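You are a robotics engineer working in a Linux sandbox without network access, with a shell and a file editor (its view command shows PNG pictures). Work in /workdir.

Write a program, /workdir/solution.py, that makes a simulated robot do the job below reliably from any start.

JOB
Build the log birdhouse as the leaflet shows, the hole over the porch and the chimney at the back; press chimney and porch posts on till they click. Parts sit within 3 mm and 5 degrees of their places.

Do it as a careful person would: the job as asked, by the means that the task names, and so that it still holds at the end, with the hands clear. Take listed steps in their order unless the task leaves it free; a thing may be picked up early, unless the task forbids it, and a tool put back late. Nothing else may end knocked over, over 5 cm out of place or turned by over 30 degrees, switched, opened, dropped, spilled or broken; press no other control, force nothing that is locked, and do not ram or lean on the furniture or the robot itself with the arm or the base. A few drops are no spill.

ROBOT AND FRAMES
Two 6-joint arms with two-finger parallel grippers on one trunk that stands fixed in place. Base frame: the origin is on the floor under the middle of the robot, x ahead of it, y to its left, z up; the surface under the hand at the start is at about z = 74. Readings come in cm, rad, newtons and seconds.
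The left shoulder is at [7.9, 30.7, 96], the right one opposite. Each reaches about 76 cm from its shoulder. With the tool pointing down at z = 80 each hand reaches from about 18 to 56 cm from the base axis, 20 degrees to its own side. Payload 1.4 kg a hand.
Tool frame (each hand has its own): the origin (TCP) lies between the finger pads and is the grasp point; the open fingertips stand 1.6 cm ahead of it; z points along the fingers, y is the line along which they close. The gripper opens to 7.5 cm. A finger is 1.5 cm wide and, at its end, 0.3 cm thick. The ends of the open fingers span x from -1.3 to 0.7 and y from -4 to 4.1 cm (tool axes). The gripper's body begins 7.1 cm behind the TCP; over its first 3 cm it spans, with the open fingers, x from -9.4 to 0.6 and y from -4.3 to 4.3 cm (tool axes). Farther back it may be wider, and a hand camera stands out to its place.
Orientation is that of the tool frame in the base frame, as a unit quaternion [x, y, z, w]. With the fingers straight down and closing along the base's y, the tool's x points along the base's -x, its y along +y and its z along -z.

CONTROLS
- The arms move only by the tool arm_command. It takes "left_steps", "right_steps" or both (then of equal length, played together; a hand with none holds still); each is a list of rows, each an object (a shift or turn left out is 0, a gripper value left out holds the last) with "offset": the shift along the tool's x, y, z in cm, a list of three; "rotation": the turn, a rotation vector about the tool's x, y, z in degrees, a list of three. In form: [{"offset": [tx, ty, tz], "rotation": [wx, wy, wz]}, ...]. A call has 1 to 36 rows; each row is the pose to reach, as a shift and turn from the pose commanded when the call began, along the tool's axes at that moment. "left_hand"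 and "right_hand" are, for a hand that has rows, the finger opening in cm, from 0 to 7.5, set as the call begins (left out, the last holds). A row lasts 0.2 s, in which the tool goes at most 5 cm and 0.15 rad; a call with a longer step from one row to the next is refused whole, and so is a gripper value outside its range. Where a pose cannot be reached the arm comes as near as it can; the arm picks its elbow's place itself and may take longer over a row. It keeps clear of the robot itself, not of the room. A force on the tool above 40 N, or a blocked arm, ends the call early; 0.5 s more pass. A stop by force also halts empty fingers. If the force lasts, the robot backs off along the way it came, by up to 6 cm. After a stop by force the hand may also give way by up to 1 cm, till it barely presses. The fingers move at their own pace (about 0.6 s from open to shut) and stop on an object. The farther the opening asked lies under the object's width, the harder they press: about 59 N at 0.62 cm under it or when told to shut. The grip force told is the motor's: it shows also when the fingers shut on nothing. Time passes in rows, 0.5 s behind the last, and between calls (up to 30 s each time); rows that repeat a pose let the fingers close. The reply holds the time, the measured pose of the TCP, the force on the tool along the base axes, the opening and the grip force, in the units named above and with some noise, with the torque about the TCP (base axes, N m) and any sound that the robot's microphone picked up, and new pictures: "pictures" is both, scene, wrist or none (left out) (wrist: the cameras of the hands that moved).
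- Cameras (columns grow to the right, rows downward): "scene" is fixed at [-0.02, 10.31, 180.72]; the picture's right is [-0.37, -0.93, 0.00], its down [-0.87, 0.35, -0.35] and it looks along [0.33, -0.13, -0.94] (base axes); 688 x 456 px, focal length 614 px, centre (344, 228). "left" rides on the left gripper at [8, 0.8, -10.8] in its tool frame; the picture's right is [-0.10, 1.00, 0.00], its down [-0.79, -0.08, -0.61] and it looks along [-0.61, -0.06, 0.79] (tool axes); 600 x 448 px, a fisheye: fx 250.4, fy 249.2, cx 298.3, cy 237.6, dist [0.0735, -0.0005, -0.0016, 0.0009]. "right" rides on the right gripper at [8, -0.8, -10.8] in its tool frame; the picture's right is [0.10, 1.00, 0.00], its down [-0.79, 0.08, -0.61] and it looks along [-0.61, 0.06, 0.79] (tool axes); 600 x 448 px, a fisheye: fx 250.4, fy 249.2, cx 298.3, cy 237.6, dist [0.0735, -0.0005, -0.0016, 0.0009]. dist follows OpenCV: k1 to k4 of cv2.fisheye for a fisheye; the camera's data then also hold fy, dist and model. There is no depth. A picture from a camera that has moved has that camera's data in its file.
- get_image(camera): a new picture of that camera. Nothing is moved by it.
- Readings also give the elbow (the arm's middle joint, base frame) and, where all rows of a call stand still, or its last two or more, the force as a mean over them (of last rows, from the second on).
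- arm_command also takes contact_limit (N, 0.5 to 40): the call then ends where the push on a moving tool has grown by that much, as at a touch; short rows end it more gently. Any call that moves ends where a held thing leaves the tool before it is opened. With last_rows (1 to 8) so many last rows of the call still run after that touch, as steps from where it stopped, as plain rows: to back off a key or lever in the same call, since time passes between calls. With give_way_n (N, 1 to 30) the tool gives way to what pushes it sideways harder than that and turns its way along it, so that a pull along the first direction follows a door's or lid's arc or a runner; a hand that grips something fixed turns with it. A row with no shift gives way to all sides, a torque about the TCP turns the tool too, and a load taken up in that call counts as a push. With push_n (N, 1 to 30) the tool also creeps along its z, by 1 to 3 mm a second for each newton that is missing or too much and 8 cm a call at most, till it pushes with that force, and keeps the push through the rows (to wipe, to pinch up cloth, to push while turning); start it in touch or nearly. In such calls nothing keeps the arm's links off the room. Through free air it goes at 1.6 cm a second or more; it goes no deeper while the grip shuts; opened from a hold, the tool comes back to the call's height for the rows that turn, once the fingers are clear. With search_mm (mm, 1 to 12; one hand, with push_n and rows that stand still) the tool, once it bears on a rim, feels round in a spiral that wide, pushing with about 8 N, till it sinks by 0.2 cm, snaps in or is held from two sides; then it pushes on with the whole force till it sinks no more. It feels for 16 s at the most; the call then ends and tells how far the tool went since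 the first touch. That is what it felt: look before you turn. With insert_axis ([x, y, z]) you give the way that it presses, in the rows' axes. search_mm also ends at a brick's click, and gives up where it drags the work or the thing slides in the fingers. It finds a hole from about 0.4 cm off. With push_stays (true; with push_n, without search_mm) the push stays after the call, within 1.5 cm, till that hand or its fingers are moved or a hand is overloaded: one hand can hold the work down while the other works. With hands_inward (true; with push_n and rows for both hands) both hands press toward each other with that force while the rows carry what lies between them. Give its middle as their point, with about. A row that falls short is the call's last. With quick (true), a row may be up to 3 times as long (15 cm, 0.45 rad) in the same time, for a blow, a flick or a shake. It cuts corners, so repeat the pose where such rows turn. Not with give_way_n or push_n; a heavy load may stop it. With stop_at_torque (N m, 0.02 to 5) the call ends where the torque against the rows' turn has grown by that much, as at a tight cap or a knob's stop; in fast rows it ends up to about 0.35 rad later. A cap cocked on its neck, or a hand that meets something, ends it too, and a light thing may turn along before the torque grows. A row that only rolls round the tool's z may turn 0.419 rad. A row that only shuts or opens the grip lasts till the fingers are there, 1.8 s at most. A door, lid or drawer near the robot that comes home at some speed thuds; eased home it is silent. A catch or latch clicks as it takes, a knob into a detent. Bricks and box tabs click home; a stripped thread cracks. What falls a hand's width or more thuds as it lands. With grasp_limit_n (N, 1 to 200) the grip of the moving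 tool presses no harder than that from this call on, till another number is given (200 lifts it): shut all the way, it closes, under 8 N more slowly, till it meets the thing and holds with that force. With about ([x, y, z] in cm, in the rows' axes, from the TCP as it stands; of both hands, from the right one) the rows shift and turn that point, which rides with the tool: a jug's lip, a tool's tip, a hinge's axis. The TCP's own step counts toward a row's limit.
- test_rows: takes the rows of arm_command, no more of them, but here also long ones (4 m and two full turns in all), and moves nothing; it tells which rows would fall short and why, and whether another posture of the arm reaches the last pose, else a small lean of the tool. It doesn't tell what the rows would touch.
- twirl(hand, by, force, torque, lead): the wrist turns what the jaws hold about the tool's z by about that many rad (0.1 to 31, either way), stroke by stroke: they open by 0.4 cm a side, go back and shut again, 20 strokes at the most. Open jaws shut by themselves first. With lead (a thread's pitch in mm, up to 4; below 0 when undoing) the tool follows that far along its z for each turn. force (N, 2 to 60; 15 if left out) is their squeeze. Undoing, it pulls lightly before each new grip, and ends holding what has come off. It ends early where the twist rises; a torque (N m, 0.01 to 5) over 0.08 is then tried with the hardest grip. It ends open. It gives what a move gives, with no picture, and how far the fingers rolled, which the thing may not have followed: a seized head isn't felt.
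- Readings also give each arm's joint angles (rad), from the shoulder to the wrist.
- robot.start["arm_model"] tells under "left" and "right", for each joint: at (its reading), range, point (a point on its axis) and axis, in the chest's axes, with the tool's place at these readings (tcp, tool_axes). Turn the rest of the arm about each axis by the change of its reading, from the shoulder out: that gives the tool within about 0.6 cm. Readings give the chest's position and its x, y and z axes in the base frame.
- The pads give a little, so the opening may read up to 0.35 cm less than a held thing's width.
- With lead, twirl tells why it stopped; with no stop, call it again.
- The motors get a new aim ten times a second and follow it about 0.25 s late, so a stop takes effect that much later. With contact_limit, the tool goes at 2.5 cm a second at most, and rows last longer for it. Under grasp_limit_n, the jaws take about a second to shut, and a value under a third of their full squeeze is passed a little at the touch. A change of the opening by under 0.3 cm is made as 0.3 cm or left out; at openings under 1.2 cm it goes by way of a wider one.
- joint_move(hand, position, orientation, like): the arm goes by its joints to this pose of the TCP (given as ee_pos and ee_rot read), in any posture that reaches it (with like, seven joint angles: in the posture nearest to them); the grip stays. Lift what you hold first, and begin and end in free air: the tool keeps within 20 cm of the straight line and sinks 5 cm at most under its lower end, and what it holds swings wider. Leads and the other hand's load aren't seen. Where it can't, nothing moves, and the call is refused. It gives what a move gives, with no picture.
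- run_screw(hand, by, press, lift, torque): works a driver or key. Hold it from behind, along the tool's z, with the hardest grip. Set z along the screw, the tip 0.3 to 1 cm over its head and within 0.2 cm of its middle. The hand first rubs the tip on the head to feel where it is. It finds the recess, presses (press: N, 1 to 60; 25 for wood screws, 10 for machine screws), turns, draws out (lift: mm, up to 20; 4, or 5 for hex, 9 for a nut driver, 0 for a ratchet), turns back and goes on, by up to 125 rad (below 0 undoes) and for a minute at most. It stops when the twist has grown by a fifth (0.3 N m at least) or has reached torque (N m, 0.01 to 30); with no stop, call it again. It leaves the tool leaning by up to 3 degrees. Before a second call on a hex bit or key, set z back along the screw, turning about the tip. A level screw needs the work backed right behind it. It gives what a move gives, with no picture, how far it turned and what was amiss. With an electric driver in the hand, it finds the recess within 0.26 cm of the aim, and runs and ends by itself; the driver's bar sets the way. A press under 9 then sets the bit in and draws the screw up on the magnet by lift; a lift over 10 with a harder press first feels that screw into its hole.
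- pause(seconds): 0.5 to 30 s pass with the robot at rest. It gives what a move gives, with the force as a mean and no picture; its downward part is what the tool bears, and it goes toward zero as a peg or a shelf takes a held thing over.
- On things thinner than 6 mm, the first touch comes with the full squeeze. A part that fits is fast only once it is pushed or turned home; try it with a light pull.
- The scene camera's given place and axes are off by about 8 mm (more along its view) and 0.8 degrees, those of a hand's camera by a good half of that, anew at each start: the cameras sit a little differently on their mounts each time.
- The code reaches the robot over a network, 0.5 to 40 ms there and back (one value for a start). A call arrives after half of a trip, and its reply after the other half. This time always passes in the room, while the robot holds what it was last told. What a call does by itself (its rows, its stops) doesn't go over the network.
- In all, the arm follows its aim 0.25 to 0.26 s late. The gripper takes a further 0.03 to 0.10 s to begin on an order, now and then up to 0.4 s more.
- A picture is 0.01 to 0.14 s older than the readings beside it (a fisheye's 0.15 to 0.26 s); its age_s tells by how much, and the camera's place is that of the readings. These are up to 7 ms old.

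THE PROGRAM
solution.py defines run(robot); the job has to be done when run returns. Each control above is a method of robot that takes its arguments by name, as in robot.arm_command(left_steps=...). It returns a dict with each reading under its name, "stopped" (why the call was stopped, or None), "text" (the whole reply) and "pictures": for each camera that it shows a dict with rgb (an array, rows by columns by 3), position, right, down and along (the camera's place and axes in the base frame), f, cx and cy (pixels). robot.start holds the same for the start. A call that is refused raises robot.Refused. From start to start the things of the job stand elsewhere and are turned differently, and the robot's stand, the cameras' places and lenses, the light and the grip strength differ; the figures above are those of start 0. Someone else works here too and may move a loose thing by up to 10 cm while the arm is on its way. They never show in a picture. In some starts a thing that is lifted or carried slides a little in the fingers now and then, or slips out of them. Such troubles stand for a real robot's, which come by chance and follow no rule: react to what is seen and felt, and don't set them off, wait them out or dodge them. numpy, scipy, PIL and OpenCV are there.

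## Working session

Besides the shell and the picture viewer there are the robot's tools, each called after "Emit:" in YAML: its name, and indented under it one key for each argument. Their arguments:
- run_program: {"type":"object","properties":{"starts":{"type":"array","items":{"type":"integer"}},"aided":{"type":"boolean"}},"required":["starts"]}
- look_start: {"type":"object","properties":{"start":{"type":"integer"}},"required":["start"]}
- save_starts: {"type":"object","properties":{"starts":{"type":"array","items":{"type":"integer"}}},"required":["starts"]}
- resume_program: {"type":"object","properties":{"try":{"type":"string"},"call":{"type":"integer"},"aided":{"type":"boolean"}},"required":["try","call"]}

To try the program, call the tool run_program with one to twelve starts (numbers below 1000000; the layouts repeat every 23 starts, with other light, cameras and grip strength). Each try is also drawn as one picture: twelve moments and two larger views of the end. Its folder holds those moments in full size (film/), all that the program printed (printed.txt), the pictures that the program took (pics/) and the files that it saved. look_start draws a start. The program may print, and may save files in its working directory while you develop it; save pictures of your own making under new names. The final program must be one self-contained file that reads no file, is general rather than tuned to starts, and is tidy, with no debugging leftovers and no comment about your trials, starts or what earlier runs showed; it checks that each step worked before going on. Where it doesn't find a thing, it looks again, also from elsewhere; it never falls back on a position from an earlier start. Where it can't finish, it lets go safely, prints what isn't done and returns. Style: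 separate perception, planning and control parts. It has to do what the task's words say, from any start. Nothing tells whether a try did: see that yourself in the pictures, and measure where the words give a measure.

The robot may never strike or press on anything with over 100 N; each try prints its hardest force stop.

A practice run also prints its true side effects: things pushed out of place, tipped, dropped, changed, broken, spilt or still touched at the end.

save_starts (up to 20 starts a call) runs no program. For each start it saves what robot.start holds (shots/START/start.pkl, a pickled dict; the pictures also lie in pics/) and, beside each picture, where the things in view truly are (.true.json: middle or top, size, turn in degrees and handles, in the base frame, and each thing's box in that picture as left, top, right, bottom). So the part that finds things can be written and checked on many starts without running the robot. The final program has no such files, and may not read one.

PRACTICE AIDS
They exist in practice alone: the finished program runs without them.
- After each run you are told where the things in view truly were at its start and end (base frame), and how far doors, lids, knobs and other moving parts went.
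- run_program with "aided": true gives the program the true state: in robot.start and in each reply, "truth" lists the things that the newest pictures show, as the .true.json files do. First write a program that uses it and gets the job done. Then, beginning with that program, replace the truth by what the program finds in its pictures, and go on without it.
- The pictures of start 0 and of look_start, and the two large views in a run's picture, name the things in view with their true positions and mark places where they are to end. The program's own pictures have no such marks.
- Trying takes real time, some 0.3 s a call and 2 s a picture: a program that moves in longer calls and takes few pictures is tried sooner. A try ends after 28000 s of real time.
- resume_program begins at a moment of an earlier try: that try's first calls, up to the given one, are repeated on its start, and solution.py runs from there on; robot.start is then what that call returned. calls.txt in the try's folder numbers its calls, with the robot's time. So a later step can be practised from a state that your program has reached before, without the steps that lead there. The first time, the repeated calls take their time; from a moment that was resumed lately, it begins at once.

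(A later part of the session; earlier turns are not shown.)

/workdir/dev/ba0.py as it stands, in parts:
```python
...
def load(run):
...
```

Emit:
run_program:
  starts: [0,4,5,7,8,9,13,15,16,12]
  aided: true

```text
start 0: the program ran to its end; ended at 1155 s after 781 calls; force stops 0; side effects: none; picture: runs/026_start0/film.png
truly, at the start (base frame, cm): birdhouse floor middle [41.3, -11.7, 79.4], turned -179.0 degrees; long plain log middle [27.5, 1.8, 75.0], turned 7.0 degrees; long plain log middle [46.9, 6.0, 75.0], turned -5.0 degrees; short plain log middle [24.7, -11.3, 75.0], turned -136.0 degrees; short plain log middle [31.8, -26.4, 75.0], turned -9.0 degrees; long plain log middle [28.5, 8.9, 75.0], turned 5.0 degrees; long plain log middle [47.1, 10.5, 75.0], turned -1.0 degrees; short green log middle [27.2, -32.1, 75.0], turned 7.0 degrees; short green log middle [33.6, -45.7, 75.0], turned -5.0 degrees; long green log middle [29.4, 14.7, 75.0], turned 6.0 degrees; long green log middle [47.0, 20.0, 75.0], turned -6.0 degrees; short plain log middle [30.2, -37.2, 75.0], turned 0.0 degrees; short plain log middle [29.7, -40.7, 75.0], turned 1.0 degrees; long plain log middle [28.0, 20.5, 75.0], turned -3.0 degrees; long plain log middle [47.5, 14.7, 75.0], turned -1.0 degrees; gable with a hole middle [26.7, 25.4, 77.7], turned 7.0 degrees
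truly, at the end (base frame, cm): birdhouse floor middle [40.0, -10.5, 79.4], turned 133.0 degrees; long plain log middle [41.3, -9.3, 78.6], turned -47.0 degrees; long plain log middle [35.2, -15.1, 78.6], turned -47.0 degrees; short plain log middle [34.5, -8.2, 81.6], turned -137.0 degrees; short plain log middle [34.5, -8.2, 77.6], turned 43.0 degrees; long plain log middle [35.1, -15.0, 82.6], turned -47.0 degrees; long plain log middle [41.2, -9.3, 76.6], turned -47.0 degrees; short green log middle [42.0, -16.2, 79.6], turned 44.0 degrees; short green log middle [34.4, -8.2, 79.6], turned 43.0 degrees; long green log middle [41.2, -9.3, 80.6], turned -47.0 degrees; long green log middle [35.1, -15.1, 80.6], turned -47.0 degrees; short plain log middle [42.0, -16.2, 81.6], turned 44.0 degrees; short plain log middle [41.9, -16.2, 77.6], turned 43.0 degrees; long plain log middle [41.2, -9.3, 82.6], turned -47.0 degrees; long plain log middle [35.1, -15.1, 76.6], turned -47.0 degrees; gable with a hole middle [41.3, -9.3, 87.2], turned -46.0 degrees
Setback: the left arm stopped: out of reach.
Setback: a short plain log is not where it was.
Setback: the right arm stopped: stopped in row 6 (right hand): the held thing left the tool; the commanded pose is now the measured one.
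The birdhouse is built.
todo 0 calls 781 cpu 133

start 4: the program ran to its end; ended at 1204 s after 796 calls; force stops 0; side effects: none; picture: runs/026_start4/film.png
truly, at the start (base frame, cm): birdhouse floor middle [53.6, 2.3, 79.4], turned -101.0 degrees; long plain log middle [39.3, 15.7, 75.0], turned 5.0 degrees; long plain log middle [56.5, 15.4, 75.0], turned -3.0 degrees; short plain log middle [33.4, -0.9, 75.0], turned -82.0 degrees; short plain log middle [37.7, -14.5, 75.0], turned 17.0 degrees; long plain log middle [36.7, 20.1, 75.0], turned 1.0 degrees; long plain log middle [56.9, 20.6, 75.0], turned -2.0 degrees; short green log middle [37.1, -22.3, 75.0], turned 2.0 degrees; short green log middle [35.9, -39.7, 75.0], turned 15.0 degrees; long green log middle [39.7, 25.5, 75.0], turned 9.0 degrees; long green log middle [61.5, 29.4, 75.0], turned 3.0 degrees; short plain log middle [36.6, -26.8, 75.0], turned -5.0 degrees; short plain log middle [35.4, -32.6, 75.0], turned 0.0 degrees; long plain log middle [41.3, 31.8, 75.0], turned -5.0 degrees; long plain log middle [57.5, 25.5, 75.0], turned 0.0 degrees; gable with a hole middle [41.2, 36.5, 77.7], turned 4.0 degrees
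truly, at the end (base frame, cm): birdhouse floor middle [44.7, 0.5, 79.4], turned -66.0 degrees; long plain log middle [43.1, -0.2, 78.6], turned -66.0 degrees; long plain log middle [50.7, 3.2, 78.6], turned -66.0 degrees; short plain log middle [49.1, -3.6, 77.6], turned -157.0 degrees; short plain log middle [44.7, 6.5, 77.6], turned 23.0 degrees; long plain log middle [50.7, 3.2, 82.6], turned -66.0 degrees; long plain log middle [43.1, -0.3, 76.6], turned -66.0 degrees; short green log middle [49.2, -3.5, 79.6], turned 24.0 degrees; short green log middle [44.7, 6.5, 79.6], turned 24.0 degrees; long green log middle [50.8, 3.2, 80.6], turned -66.0 degrees; long green log middle [43.1, -0.3, 80.6], turned -66.0 degrees; short plain log middle [49.2, -3.6, 81.6], turned 24.0 degrees; short plain log middle [44.7, 6.5, 81.6], turned 24.0 degrees; long plain log middle [43.1, -0.3, 82.6], turned -66.0 degrees; long plain log middle [50.7, 3.2, 76.6], turned -66.0 degrees; gable with a hole middle [43.0, -0.2, 87.2], turned -66.0 degrees
Setback: the house does not look as expected.
The birdhouse is built.
todo 0 calls 796 cpu 136

start 5: the program ran to its end; ended at 1207 s after 801 calls; force stops 0; side effects: none; picture: runs/026_start5/film.png
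truly, at the start (base frame, cm): birdhouse floor middle [47.5, -7.0, 79.4], turned -81.0 degrees; long plain log middle [39.9, 6.6, 75.0], turned -3.0 degrees; long plain log middle [65.6, -6.9, 75.0], turned 71.0 degrees; short plain log middle [37.6, -23.8, 75.0], turned 1.0 degrees; short plain log middle [35.0, -28.1, 75.0], turned 180.0 degrees; long plain log middle [39.5, 10.5, 75.0], turned 0.0 degrees; long plain log middle [60.7, 9.6, 75.0], turned -8.0 degrees; short green log middle [38.0, -31.5, 75.0], turned 0.0 degrees; short green log middle [35.7, -46.5, 75.0], turned -4.0 degrees; long green log middle [43.2, 15.6, 75.0], turned 1.0 degrees; long green log middle [57.5, 20.5, 75.0], turned 0.0 degrees; short plain log middle [37.0, -35.9, 75.0], turned -1.0 degrees; short plain log middle [35.2, -42.1, 75.0], turned -4.0 degrees; long plain log middle [37.5, 20.1, 75.0], turned 3.0 degrees; long plain log middle [61.4, 15.8, 75.0], turned 171.0 degrees; gable with a hole middle [43.3, 25.6, 77.7], turned 10.0 degrees
truly, at the end (base frame, cm): birdhouse floor middle [44.2, -7.8, 79.4], turned -71.0 degrees; long plain log middle [50.4, -5.6, 76.6], turned -71.0 degrees; long plain log middle [42.6, -8.4, 82.6], turned 109.0 degrees; short plain log middle [48.4, -12.2, 77.6], turned 19.0 degrees; short plain log middle [44.7, -1.8, 81.6], turned -161.0 degrees; long plain log middle [42.5, -8.4, 76.6], turned -71.0 degrees; short green log middle [44.7, -1.9, 79.6], turned 19.0 degrees; short green log middle [48.3, -12.2, 79.6], turned 20.0 degrees; long green log middle [42.6, -8.4, 80.6], turned -70.0 degrees; short plain log middle [44.7, -1.8, 77.6], turned 20.0 degrees; short plain log middle [48.3, -12.2, 81.6], turned 20.0 degrees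; long plain log middle [42.5, -8.4, 78.6], turned -71.0 degrees; gable with a hole middle [42.5, -8.5, 87.2], turned -71.0 degrees; birdhouse roof middle [46.5, -7.1, 88.7], turned -70.0 degrees; porch post middle [35.2, -5.7, 78.0], turned 160.0 degrees; porch post middle [38.5, -15.1, 78.0], turned 176.0 degrees
Setback: a long plain log is not where it was.
Setback: the porch post has slid too far in the hand.
Setback: the house does not look as expected.
The birdhouse is built.
todo 0 calls 801 cpu 150

start 7: the program ran to its end; ended at 2175 s after 1593 calls; force stops 0; side effects: none; picture: runs/026_start7/film.png
truly, at the start (base frame, cm): birdhouse floor middle [53.5, -5.8, 79.4], turned -95.0 degrees; long plain log middle [33.7, 0.6, 75.0], turned -89.0 degrees; long plain log middle [54.7, 8.4, 75.0], turned -12.0 degrees; short plain log middle [32.2, -12.1, 75.0], turned 1.0 degrees; short plain log middle [30.4, -19.5, 75.0], turned 10.0 degrees; long plain log middle [24.5, 9.0, 75.0], turned 85.0 degrees; long plain log middle [54.9, 15.2, 75.0], turned -3.0 degrees; short green log middle [34.3, -24.9, 75.0], turned -2.0 degrees; short green log middle [34.4, -42.3, 75.0], turned 21.0 degrees; long green log middle [32.7, 20.6, 75.0], turned 8.0 degrees; long green log middle [55.9, 25.7, 75.0], turned -8.0 degrees; short plain log middle [31.6, -30.9, 75.0], turned -6.0 degrees; short plain log middle [31.3, -36.0, 75.0], turned 2.0 degrees; long plain log middle [34.5, 25.5, 75.0], turned 0.0 degrees; long plain log middle [55.7, 20.0, 75.0], turned 6.0 degrees; gable with a hole middle [34.3, 30.9, 77.7], turned -15.0 degrees
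truly, at the end (base frame, cm): birdhouse floor middle [49.6, -2.4, 79.4], turned -49.0 degrees; long plain log middle [48.3, -3.6, 76.6], turned -49.0 degrees; long plain log middle [54.5, 1.9, 82.6], turned -49.0 degrees; short plain log middle [47.8, 3.3, 77.6], turned 41.0 degrees; short plain log middle [55.0, -5.1, 81.6], turned 41.0 degrees; long plain log middle [48.1, -3.6, 82.6], turned -49.0 degrees; long plain log middle [54.6, 1.9, 78.6], turned -48.0 degrees; short green log middle [55.0, -5.0, 79.6], turned 41.0 degrees; short green log middle [47.8, 3.3, 79.6], turned 41.0 degrees; long green log middle [48.2, -3.6, 80.6], turned -49.0 degrees; long green log middle [54.6, 1.9, 80.6], turned -49.0 degrees; short plain log middle [55.0, -5.1, 77.6], turned 41.0 degrees; short plain log middle [47.8, 3.3, 81.6], turned 41.0 degrees; long plain log middle [48.2, -3.6, 78.6], turned -50.0 degrees; long plain log middle [54.6, 1.9, 76.6], turned -49.0 degrees; gable with a hole middle [48.2, -3.5, 87.2], turned -49.0 degrees
Setback: a long plain log is not where it was.
Setback: a chimney is not found.
Setback: a chimney is not found.
Setback: a chimney is not found.
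Setback: a chimney is not found.
Setback: a chimney is not found.
Setback: a chimney is not found.
Setback: a chimney is not found.
Setback: a chimney is not found.
Setback: a chimney is not found.
Setback: a chimney is not found.
Stopped: a chimney is not found.
A long green log sat too high when it was let go.
Not in place: 1 x chimney, 2 x porch post
todo 3 calls 1593 cpu 222

start 8: the program ran to its end; ended at 1018 s after 669 calls; force stops 0; side effects: none; picture: runs/026_start8/film.png
truly, at the start (base frame, cm): birdhouse floor middle [54.2, -11.4, 79.4], turned -74.0 degrees; long plain log middle [34.7, -0.3, 75.0], turned 76.0 degrees; long plain log middle [51.1, 3.7, 75.0], turned 9.0 degrees; short plain log middle [37.6, -16.8, 75.0], turned 79.0 degrees; short plain log middle [40.8, -27.1, 75.0], turned 4.0 degrees; long plain log middle [39.4, 10.5, 75.0], turned 4.0 degrees; long plain log middle [59.4, 8.9, 75.0], turned 1.0 degrees; short green log middle [35.5, -32.7, 75.0], turned 1.0 degrees; short green log middle [36.9, -47.8, 75.0], turned -16.0 degrees; long green log middle [39.7, 15.4, 75.0], turned 2.0 degrees; long green log middle [60.9, 20.8, 75.0], turned 1.0 degrees; short plain log middle [38.5, -37.0, 75.0], turned -5.0 degrees; short plain log middle [35.7, -42.0, 75.0], turned -3.0 degrees; long plain log middle [41.9, 20.7, 75.0], turned 5.0 degrees; long plain log middle [60.5, 13.7, 75.0], turned 2.0 degrees; gable with a hole middle [39.9, 26.1, 77.7], turned 8.0 degrees
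truly, at the end (base frame, cm): birdhouse floor middle [44.0, -9.6, 79.4], turned -74.0 degrees; long plain log middle [50.3, -7.8, 78.6], turned 106.0 degrees; long plain log middle [42.2, -10.0, 82.6], turned 106.0 degrees; short plain log middle [44.8, -3.6, 77.6], turned 16.0 degrees; short plain log middle [47.8, -14.2, 77.6], turned 16.0 degrees; long plain log middle [50.3, -7.8, 76.6], turned 106.0 degrees; short green log middle [47.7, -14.2, 79.6], turned 15.0 degrees; short green log middle [44.8, -3.6, 79.6], turned 16.0 degrees; long green log middle [50.3, -7.8, 80.6], turned -74.0 degrees; long green log middle [42.2, -10.0, 80.6], turned -75.0 degrees; short plain log middle [47.7, -14.2, 81.6], turned 16.0 degrees; short plain log middle [44.8, -3.6, 81.6], turned 16.0 degrees; long plain log middle [42.2, -10.0, 76.6], turned -75.0 degrees; long plain log middle [42.2, -10.0, 78.6], turned -74.0 degrees; gable with a hole middle [42.2, -10.1, 87.2], turned -74.0 degrees; birdhouse roof middle [46.1, -8.9, 88.7], turned -74.0 degrees
Setback: the chimney lies otherwise than planned for.
Setback: the chimney lies otherwise than planned for.
Setback: the chimney lies otherwise than planned for.
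Setback: the chimney lies otherwise than planned for.
Setback: the chimney lies otherwise than planned for.
Setback: the chimney lies otherwise than planned for.
Setback: the chimney lies otherwise than planned for.
Setback: the chimney lies otherwise than planned for.
Setback: the chimney lies otherwise than planned for.
Setback: the chimney lies otherwise than planned for.
Stopped: the chimney lies otherwise than planned for.
Not in place: 1 x chimney, 2 x porch post
todo 3 calls 669 cpu 140

start 9: the program ran to its end; ended at 1116 s after 724 calls; force stops 0; side effects: none; picture: runs/026_start9/film.png
truly, at the start (base frame, cm): birdhouse floor middle [49.5, -8.2, 79.4], turned -91.0 degrees; long plain log middle [32.7, 3.3, 75.0], turned -99.0 degrees; long plain log middle [56.7, 7.9, 75.0], turned -17.0 degrees; short plain log middle [25.9, -8.1, 75.0], turned 110.0 degrees; short plain log middle [32.1, -22.0, 75.0], turned -3.0 degrees; long plain log middle [34.8, 15.6, 75.0], turned 5.0 degrees; long plain log middle [54.1, 14.7, 75.0], turned -5.0 degrees; short green log middle [33.0, -26.5, 75.0], turned 0.0 degrees; short green log middle [35.8, -42.8, 75.0], turned -1.0 degrees; long green log middle [35.3, 21.8, 75.0], turned 1.0 degrees; long green log middle [53.0, 25.5, 75.0], turned 1.0 degrees; short plain log middle [35.3, -30.6, 75.0], turned 179.0 degrees; short plain log middle [31.3, -36.5, 75.0], turned 9.0 degrees; long plain log middle [35.0, 28.6, 75.0], turned -9.0 degrees; long plain log middle [56.3, 19.9, 75.0], turned -1.0 degrees; gable with a hole middle [33.0, 35.1, 77.7], turned -13.0 degrees
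truly, at the end (base frame, cm): birdhouse floor middle [44.3, -8.2, 79.4], turned -69.0 degrees; long plain log middle [42.6, -9.0, 78.6], turned -69.0 degrees; short plain log middle [44.5, -2.2, 81.6], turned 22.0 degrees; short plain log middle [44.6, -2.2, 77.6], turned 22.0 degrees; long plain log middle [42.6, -8.9, 76.6], turned -69.0 degrees; short green log middle [48.5, -12.5, 79.6], turned 21.0 degrees; short green log middle [44.5, -2.2, 79.6], turned 22.0 degrees; long green log middle [42.7, -8.9, 80.6], turned -69.0 degrees; long green log middle [50.4, -5.8, 80.6], turned -69.0 degrees; short plain log middle [48.5, -12.5, 77.6], turned -159.0 degrees; short plain log middle [48.5, -12.5, 81.6], turned 21.0 degrees; long plain log middle [42.7, -8.9, 82.6], turned -69.0 degrees; gable with a hole middle [42.6, -9.0, 87.2], turned -68.0 degrees; birdhouse roof middle [46.6, -7.4, 88.7], turned -68.0 degrees; porch post middle [38.8, -15.7, 78.0], turned -134.0 degrees; porch post middle [35.2, -6.4, 78.0], turned -102.0 degrees
Setback: the chimney lies otherwise than planned for.
The birdhouse is built.
todo 0 calls 724 cpu 160

start 13: the program ran to its end; ended at 1334 s after 924 calls; force stops 0; side effects: none; picture: runs/026_start13/film.png
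truly, at the start (base frame, cm): birdhouse floor middle [56.0, -12.5, 79.4], turned 99.0 degrees; long plain log middle [36.2, -9.2, 75.0], turned -39.0 degrees; long plain log middle [53.6, 0.5, 75.0], turned 0.0 degrees; short plain log middle [36.2, -24.1, 75.0], turned 153.0 degrees; short plain log middle [35.5, -31.6, 75.0], turned -8.0 degrees; long plain log middle [38.4, 5.8, 75.0], turned 2.0 degrees; long plain log middle [56.2, 5.9, 75.0], turned 7.0 degrees; short green log middle [40.0, -37.5, 75.0], turned -3.0 degrees; short green log middle [35.8, -52.8, 75.0], turned 7.0 degrees; long green log middle [39.1, 10.8, 75.0], turned -5.0 degrees; long green log middle [63.4, 16.8, 75.0], turned -7.0 degrees; short plain log middle [37.1, -42.1, 75.0], turned 0.0 degrees; short plain log middle [36.4, -45.8, 75.0], turned -2.0 degrees; long plain log middle [40.4, 15.3, 75.0], turned -2.0 degrees; long plain log middle [59.3, 10.7, 75.0], turned -1.0 degrees; gable with a hole middle [40.9, 25.6, 77.7], turned -28.0 degrees
truly, at the end (base frame, cm): birdhouse floor middle [41.9, -12.2, 79.4], turned 147.0 degrees; long plain log middle [43.0, -10.7, 82.6], turned -32.0 degrees; long plain log middle [38.4, -17.8, 78.6], turned -33.0 degrees; short plain log middle [45.3, -17.2, 81.6], turned -123.0 degrees; short plain log middle [36.0, -11.3, 81.6], turned 57.0 degrees; long plain log middle [38.5, -17.8, 76.6], turned -33.0 degrees; long plain log middle [38.3, -17.8, 82.6], turned -32.0 degrees; short green log middle [36.0, -11.3, 79.6], turned 57.0 degrees; short green log middle [45.2, -17.2, 79.6], turned -123.0 degrees; long green log middle [42.9, -10.8, 80.6], turned -33.0 degrees; long green log middle [38.4, -17.8, 80.6], turned -32.0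 degrees; short plain log middle [36.0, -11.3, 77.6], turned 58.0 degrees; short plain log middle [45.3, -17.2, 77.6], turned 58.0 degrees; long plain log middle [42.9, -10.7, 76.6], turned -33.0 degrees; long plain log middle [42.9, -10.7, 78.6], turned -33.0 degrees; gable with a hole middle [43.0, -10.8, 87.2], turned -33.0 degrees
Setback: the house does not look as expected.
Setback: the right arm stopped: stopped in row 8 (right hand): the held thing left the tool; the commanded pose is now the measured one.
Setback: the chimney lies otherwise than planned for.
Setback: the chimney lies otherwise than planned for.
A chimney did not click.
The birdhouse is built.
todo 0 calls 924 cpu 140

start 15: the program ran to its end; ended at 1204 s after 813 calls; force stops 0; side effects: none; picture: runs/026_start15/film.png
truly, at the start (base frame, cm): birdhouse floor middle [55.0, 2.8, 79.4], turned -90.0 degrees; long plain log middle [45.2, 15.7, 75.0], turned 6.0 degrees; long plain log middle [62.4, 14.8, 75.0], turned 3.0 degrees; short plain log middle [48.7, -11.2, 75.0], turned -6.0 degrees; short plain log middle [45.2, -17.6, 75.0], turned 2.0 degrees; long plain log middle [44.8, 21.3, 75.0], turned 2.0 degrees; long plain log middle [62.5, 20.5, 75.0], turned 0.0 degrees; short green log middle [40.8, -22.0, 75.0], turned 1.0 degrees; short green log middle [40.6, -38.1, 75.0], turned -14.0 degrees; long green log middle [44.5, 26.2, 75.0], turned 1.0 degrees; long green log middle [62.5, 30.5, 75.0], turned 0.0 degrees; short plain log middle [46.4, -26.8, 75.0], turned -1.0 degrees; short plain log middle [46.0, -31.6, 75.0], turned 173.0 degrees; long plain log middle [44.5, 30.5, 75.0], turned 0.0 degrees; long plain log middle [62.5, 25.5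, 75.0], turned 0.0 degrees; gable with a hole middle [44.5, 34.9, 77.7], turned 4.0 degrees
truly, at the end (base frame, cm): birdhouse floor middle [47.2, 1.1, 79.4], turned -78.0 degrees; long plain log middle [45.5, 0.7, 76.6], turned -78.0 degrees; long plain log middle [53.7, 2.4, 82.6], turned -78.0 degrees; short plain log middle [48.4, 7.0, 77.6], turned 12.0 degrees; short plain log middle [48.4, 7.0, 81.6], turned 12.0 degrees; long plain log middle [53.7, 2.5, 76.6], turned -78.0 degrees; long plain log middle [45.4, 0.8, 78.6], turned -78.0 degrees; short green log middle [48.4, 7.0, 79.6], turned 11.0 degrees; short green log middle [50.6, -3.8, 79.6], turned 11.0 degrees; long green log middle [53.6, 2.5, 80.6], turned -78.0 degrees; long green log middle [45.4, 0.8, 80.6], turned -78.0 degrees; short plain log middle [50.6, -3.7, 77.6], turned 12.0 degrees; short plain log middle [50.7, -3.8, 81.6], turned -168.0 degrees; long plain log middle [45.5, 0.8, 82.6], turned -78.0 degrees; long plain log middle [53.7, 2.4, 78.6], turned -78.0 degrees; gable with a hole middle [45.5, 0.8, 87.2], turned -78.0 degrees
Setback: the left arm stopped: stopped in row 6 (left hand): the held thing left the tool; the commanded pose is now the measured one.
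Setback: the right arm stopped: stopped in row 4 (right hand): the held thing left the tool; the commanded pose is now the measured one.
Setback: the left arm stopped: stopped in row 11 (left hand): the held thing left the tool; the commanded pose is now the measured one.
Setback: the chimney lies otherwise than planned for.
Setback: the porch post did not stay where it was put.
The birdhouse is built.
todo 0 calls 813 cpu 184

start 16: the program ran to its end; ended at 1230 s after 801 calls; force stops 0; side effects: none; picture: runs/026_start16/film.png
truly, at the start (base frame, cm): birdhouse floor middle [60.0, -14.0, 79.4], turned -76.0 degrees; long plain log middle [44.1, 0.5, 75.0], turned -1.0 degrees; long plain log middle [61.8, 0.9, 75.0], turned -1.0 degrees; short plain log middle [40.5, -20.6, 75.0], turned 111.0 degrees; short plain log middle [46.1, -31.6, 75.0], turned -6.0 degrees; long plain log middle [42.1, 4.9, 75.0], turned 2.0 degrees; long plain log middle [62.4, 5.3, 75.0], turned -1.0 degrees; short green log middle [44.0, -38.3, 75.0], turned 9.0 degrees; short green log middle [48.8, -52.9, 75.0], turned -1.0 degrees; long green log middle [43.2, 11.2, 75.0], turned -6.0 degrees; long green log middle [72.2, 17.0, 75.0], turned -14.0 degrees; short plain log middle [39.8, -43.1, 75.0], turned 2.0 degrees; short plain log middle [45.8, -48.0, 75.0], turned 5.0 degrees; long plain log middle [44.6, 16.2, 75.0], turned 4.0 degrees; long plain log middle [62.6, 10.3, 75.0], turned 3.0 degrees; gable with a hole middle [49.6, 22.2, 77.7], turned -1.0 degrees
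truly, at the end (base frame, cm): birdhouse floor middle [45.2, -12.3, 79.4], turned -76.0 degrees; long plain log middle [51.6, -10.7, 76.6], turned 104.0 degrees; long plain log middle [51.7, -10.8, 82.6], turned -76.0 degrees; short plain log middle [46.2, -6.5, 81.6], turned -166.0 degrees; short plain log middle [48.8, -17.0, 77.6], turned 14.0 degrees; long plain log middle [43.5, -12.8, 76.6], turned 104.0 degrees; long plain log middle [51.6, -10.7, 78.6], turned -77.0 degrees; short green log middle [48.9, -17.0, 79.6], turned 14.0 degrees; short green log middle [46.3, -6.4, 79.6], turned 14.0 degrees; long green log middle [51.6, -10.8, 80.6], turned -76.0 degrees; long green log middle [43.5, -12.8, 80.6], turned -76.0 degrees; short plain log middle [48.9, -17.0, 81.6], turned 14.0 degrees; short plain log middle [46.2, -6.4, 77.6], turned 14.0 degrees; long plain log middle [43.5, -12.7, 78.6], turned -76.0 degrees; long plain log middle [43.5, -12.8, 82.6], turned -77.0 degrees; gable with a hole middle [43.5, -12.8, 87.2], turned -77.0 degrees
Setback: a chimney is not where it was.
Setback: a chimney is not where it was.
Setback: the roof did not stay where it was put.
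The birdhouse is built.
todo 0 calls 801 cpu 135

start 12: the program ran to its end; ended at 1164 s after 781 calls; force stops 0; side effects: none; picture: runs/026_start12/film.png
truly, at the start (base frame, cm): birdhouse floor middle [48.2, -4.0, 79.4], turned -85.0 degrees; long plain log middle [32.7, 10.6, 75.0], turned 3.0 degrees; long plain log middle [53.2, 9.4, 75.0], turned -5.0 degrees; short plain log middle [31.1, -5.1, 75.0], turned 56.0 degrees; short plain log middle [32.8, -17.9, 75.0], turned 9.0 degrees; long plain log middle [32.6, 15.4, 75.0], turned -2.0 degrees; long plain log middle [50.9, 15.4, 75.0], turned 5.0 degrees; short green log middle [31.2, -24.3, 75.0], turned -6.0 degrees; short green log middle [42.3, -42.3, 75.0], turned 179.0 degrees; long green log middle [33.5, 20.3, 75.0], turned 0.0 degrees; long green log middle [52.4, 26.2, 75.0], turned 2.0 degrees; short plain log middle [32.9, -30.7, 75.0], turned 13.0 degrees; short plain log middle [32.1, -36.0, 75.0], turned 0.0 degrees; long plain log middle [34.5, 25.5, 75.0], turned 0.0 degrees; long plain log middle [54.2, 20.1, 75.0], turned -3.0 degrees; gable with a hole middle [34.2, 30.1, 77.7], turned -7.0 degrees
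truly, at the end (base frame, cm): birdhouse floor middle [42.1, -4.5, 79.4], turned -85.0 degrees; long plain log middle [48.8, -4.0, 82.6], turned 95.0 degrees; long plain log middle [48.7, -4.0, 78.6], turned -86.0 degrees; short plain log middle [44.0, 1.2, 81.6], turned 5.0 degrees; short plain log middle [45.0, -9.8, 77.6], turned 5.0 degrees; long plain log middle [40.3, -4.7, 78.6], turned -86.0 degrees; long plain log middle [40.4, -4.7, 76.6], turned -85.0 degrees; short green log middle [44.9, -9.8, 79.6], turned 5.0 degrees; short green log middle [44.1, 1.2, 79.6], turned -175.0 degrees; long green log middle [48.7, -4.0, 80.6], turned -85.0 degrees; long green log middle [40.4, -4.7, 80.6], turned -86.0 degrees; short plain log middle [44.1, 1.2, 77.6], turned 5.0 degrees; short plain log middle [45.0, -9.8, 81.6], turned 4.0 degrees; long plain log middle [40.4, -4.7, 82.6], turned -85.0 degrees; long plain log middle [48.8, -4.0, 76.6], turned -85.0 degrees; gable with a hole middle [40.3, -4.7, 87.2], turned -85.0 degrees
Setback: the house does not look as expected.
Setback: the house does not look as expected.
The birdhouse is built.
todo 0 calls 781 cpu 133
```

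```bash
cd /workdir; ls runs/026_start0/film | head -20; ./py -c "
import cv2
print(cv2.imread('/workdir/runs/026_start0/film.png').shape)"; cat dev/mont.py; grep -c leant runs/026_*/log.txt
```

```text
00_0s.png
01_42s.png
02_71s.png
03_148s.png
04_216s.png
05_302s.png
06_377s.png
07_520s.png
08_715s.png
09_930s.png
10_1032s.png
11_1155s.png
(1000, 1280, 3)
import sys, cv2, numpy as np
def mont(files,out,cols=2,scale=1.0):
    ims=[cv2.imread(f) for f in files]
    h=max(i.shape[0] for i in ims); w=max(i.shape[1] for i in ims)
    rows=(len(ims)+cols-1)//cols
    M=np.zeros((rows*h,cols*w,3),np.uint8)
    for k,i in enumerate(ims):
        i=i.copy(); cv2.putText(i,files[k].replace('pics/','')[-30:],(3,14),0,0.5,(0,0,255),1)
        M[k//cols*h:k//cols*h+i.shape[0],k%cols*w:k%cols*w+i.shape[1]]=i
    if scale!=1: M=cv2.resize(M,None,fx=scale,fy=scale,interpolation=cv2.INTER_AREA if scale<1 else cv2.INTER_CUBIC)
    cv2.imwrite(out,M)
if __name__=='__main__':
    mont(sys.argv[4:],sys.argv[1],int(sys.argv[2]),float(sys.argv[3]))
runs/026_start0/log.txt:1
runs/026_start12/log.txt:0
runs/026_start13/log.txt:0
runs/026_start15/log.txt:0
runs/026_start16/log.txt:0
runs/026_start4/log.txt:0
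runs/026_start5/log.txt:0
runs/026_start7/log.txt:0
runs/026_start8/log.txt:0
runs/026_start9/log.txt:0
```

View /workdir/runs/026_start7/film.png

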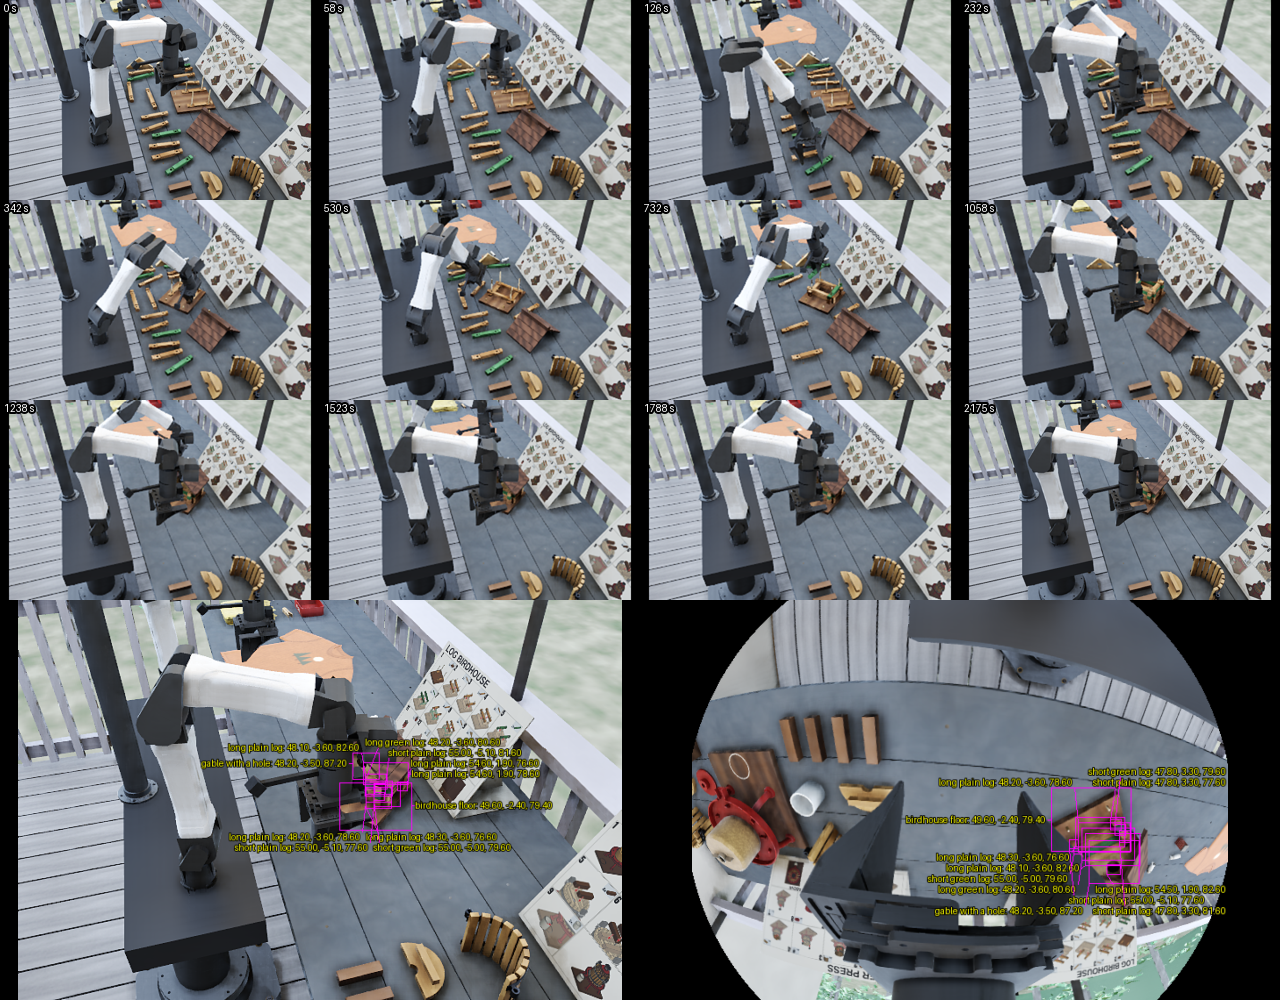

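```bash
cd /workdir; grep -E "find|look_at|TROUBLE|site|slide|chimney|post" runs/026_start7/log.txt | head -50 | cut -c1-230; ls shots/7 shots/7/pics 2>/dev/null; ./py - <<'E'
import json,glob
for f in glob.glob('/workdir/shots/7/pics/*.true.json'):
    for t in json.load(open(f)):
        if 'chim' in str(t) or 'post' in str(t) or 'roof' in str(t): print(f[-20:],t)
E
```

```text
[74 73s]   find 22 views 4 found 14 doubt [] 12.8s
[74 73s]    part porch post sup 0.87/109 [ -1.09   4.45   0.03   0.    -0.   179.14] 0.1s
[74 73s]    part porch post sup 0.87/110 [ 0.17 -0.22  0.02 -0.    0.   -1.07] 0.0s
[74 73s]    part porch post sup 0.86/104 [ -1.18   4.58   0.02  -0.     0.   179.27] 0.1s
[74 73s]    part porch post sup 0.86/104 [ 0.07 -0.09  0.01  0.01  0.   -0.6 ] 0.0s
[74 73s]    part porch post sup 0.87/109 [ -1.09   4.53  -0.     0.    -0.01 178.21] 0.1s
[74 73s]    part porch post sup 0.87/109 [ 0.15 -0.15  0.01  0.01  0.   -1.7 ] 0.0s
[74 73s]    part porch post sup 0.67/140 [-0.39 -0.31 -0.    0.   -0.01  0.24] 0.2s
[74 73s]    part porch post sup 0.69/140 [  -5.08   -1.57   -0.01    0.03    0.01 -179.84] 0.2s
[74 73s]    part porch post sup 0.73/99 [-0.36 -0.3  -0.01 -0.    0.02  0.54] 0.0s
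[74 73s]    part porch post sup 0.52/81 [ 0.01 -0.01  0.01 -0.    0.01  3.49] 0.1s
[74 73s]    part porch post sup 0.77/131 [-0.44 -0.27 -0.    0.01 -0.02  0.27] 0.0s
[74 73s]    part porch post sup 0.51/108 [-0.13 -0.11 -0.    0.    0.   -0.03] 0.1s
[74 73s]    part porch post sup 0.41/110 [  4.42   1.16  -0.02  -0.01  -0.   179.6 ] 0.1s
[74 73s]    part porch post sup 0.39/109 [-0.39 -1.03  0.04 -0.    0.01  1.67] 0.2s
[74 73s]    part porch post sup 0.39/110 [-0.07 -0.52  0.    0.    0.   -1.1 ] 0.2s
[74 73s]    part porch post sup 0.40/109 [  -4.9    -0.84   -0.     -0.01   -0.   -179.03] 0.2s
[74 73s]    part porch post sup 0.20/106 [ 0.72  0.   -0.   -0.    0.    0.08] 0.2s
[74 73s]    part porch post sup 0.19/136 [-0.31  0.69  0.01 -0.    0.   17.26] 0.2s
[74 73s]    part porch post sup 0.41/105 [ 0.18 -0.36 -0.   -0.    0.   -0.65] 0.2s
[74 73s]    part porch post sup 0.41/105 [ -4.66  -0.37  -0.     0.     0.   179.76] 0.2s
[74 73s]    part porch post sup 0.47/108 [  1.28   2.24  -0.01   0.     0.01 -36.32] 0.1s
[74 73s]    part porch post sup 0.37/133 [  0.05  -0.57   0.     0.     0.   -39.72] 0.1s
[74 73s]    part porch post sup 0.36/102 [ 0.46 -0.55  0.04  0.   -0.01 -1.2 ] 0.2s
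[74 73s]    part porch post sup 0.36/107 [-0.68 -0.54  0.07  0.    0.01  0.49] 0.2s
[74 73s]    part porch post sup 0.38/105 [ 0.16 -0.01 -0.   -0.    0.   -0.46] 0.1s
[74 73s]    part porch post sup 0.39/105 [ -4.68  -0.02  -0.     0.    -0.   179.73] 0.1s
[74 73s]    part porch post sup 0.31/108 [-1.62 -0.02  0.1   0.   -0.01 -0.69] 0.1s
[74 73s]    part porch post sup 0.25/134 [ 0.15 -0.31 -0.01 -0.    0.   -0.58] 0.1s
[74 73s]    part porch post sup 0.29/63 [   4.4     1.09    0.04   -0.04    0.   -179.08] 0.1s
[74 73s]    part porch post sup 0.31/83 [-0.17  0.74  0.03  0.    0.01 -1.1 ] 0.1s
[74 73s]    part porch post sup 0.41/109 [-0.29 -0.3   0.05  0.    0.   17.67] 0.1s
[74 73s]    part porch post sup 0.41/110 [   4.37    0.51   -0.03   -0.     -0.   -164.32] 0.1s
[74 73s]    part porch post sup 0.40/110 [  -4.81   -0.56    0.01    0.01    0.   -163.07] 0.2s
[74 73s]    part porch post sup 0.39/110 [-0.13 -1.51  0.01  0.   -0.   14.34] 0.2s
[74 73s]    part porch post sup 0.18/137 [-0.21  1.41  0.   -0.    0.   34.33] 0.2s
[74 73s]    part porch post sup 0.16/103 [ 0.63 -0.73 -0.01  0.    0.   17.9 ] 0.1s
[74 73s]    part porch post sup 0.37/110 [-0.34  1.55 -0.   -0.   -0.   14.77] 0.1s
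[74 73s]    part porch post sup 0.43/109 [   4.34   -1.99    0.04   -0.02    0.   -164.65] 0.1s
[74 73s]    part porch post sup 0.36/110 [  -4.87    0.07   -0.     -0.02    0.   -163.01] 0.2s
[74 73s]    part porch post sup 0.39/110 [-0.14 -1.15 -0.    0.    0.   17.24] 0.2s
[74 73s]    part porch post sup 0.15/136 [-0.23  1.37  0.01 -0.    0.   34.65] 0.1s
[74 73s]    part porch post sup 0.16/102 [ 0.58 -0.75 -0.    0.    0.   17.88] 0.2s
[74 73s]    part porch post sup 0.29/107 [ -0.66   0.02   0.01   0.     0.   -18.08] 0.2s
[74 73s]    part porch post sup 0.27/108 [   0.55   -4.88   -0.01    0.     -0.01 -163.75] 0.2s
[74 73s]    part porch post sup 0.21/136 [  0.47   4.74   0.05   0.     0.03 179.15] 0.2s
[74 73s]    part porch post sup 0.21/132 [-0.77 -0.32  0.01 -0.   -0.   17.54] 0.1s
[74 73s]    part porch post sup 0.11/110 [ 0.93  0.13  0.02  0.01  0.   17.47] 0.1s
[74 73s]    part porch post sup 0.14/138 [ 0.09  0.28 -0.01 -0.    0.   -0.14] 0.2s
[74 73s]    part porch post sup 0.11/125 [   4.33    1.29    0.01   -0.01   -0.   -145.64] 0.2s
shots/7:
pics
start.pkl

shots/7/pics:
000_left.json
000_left.png
000_left.true.json
000_right.json
000_right.png
000_right.true.json
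000_scene.json
000_scene.png
000_scene.true.json
```

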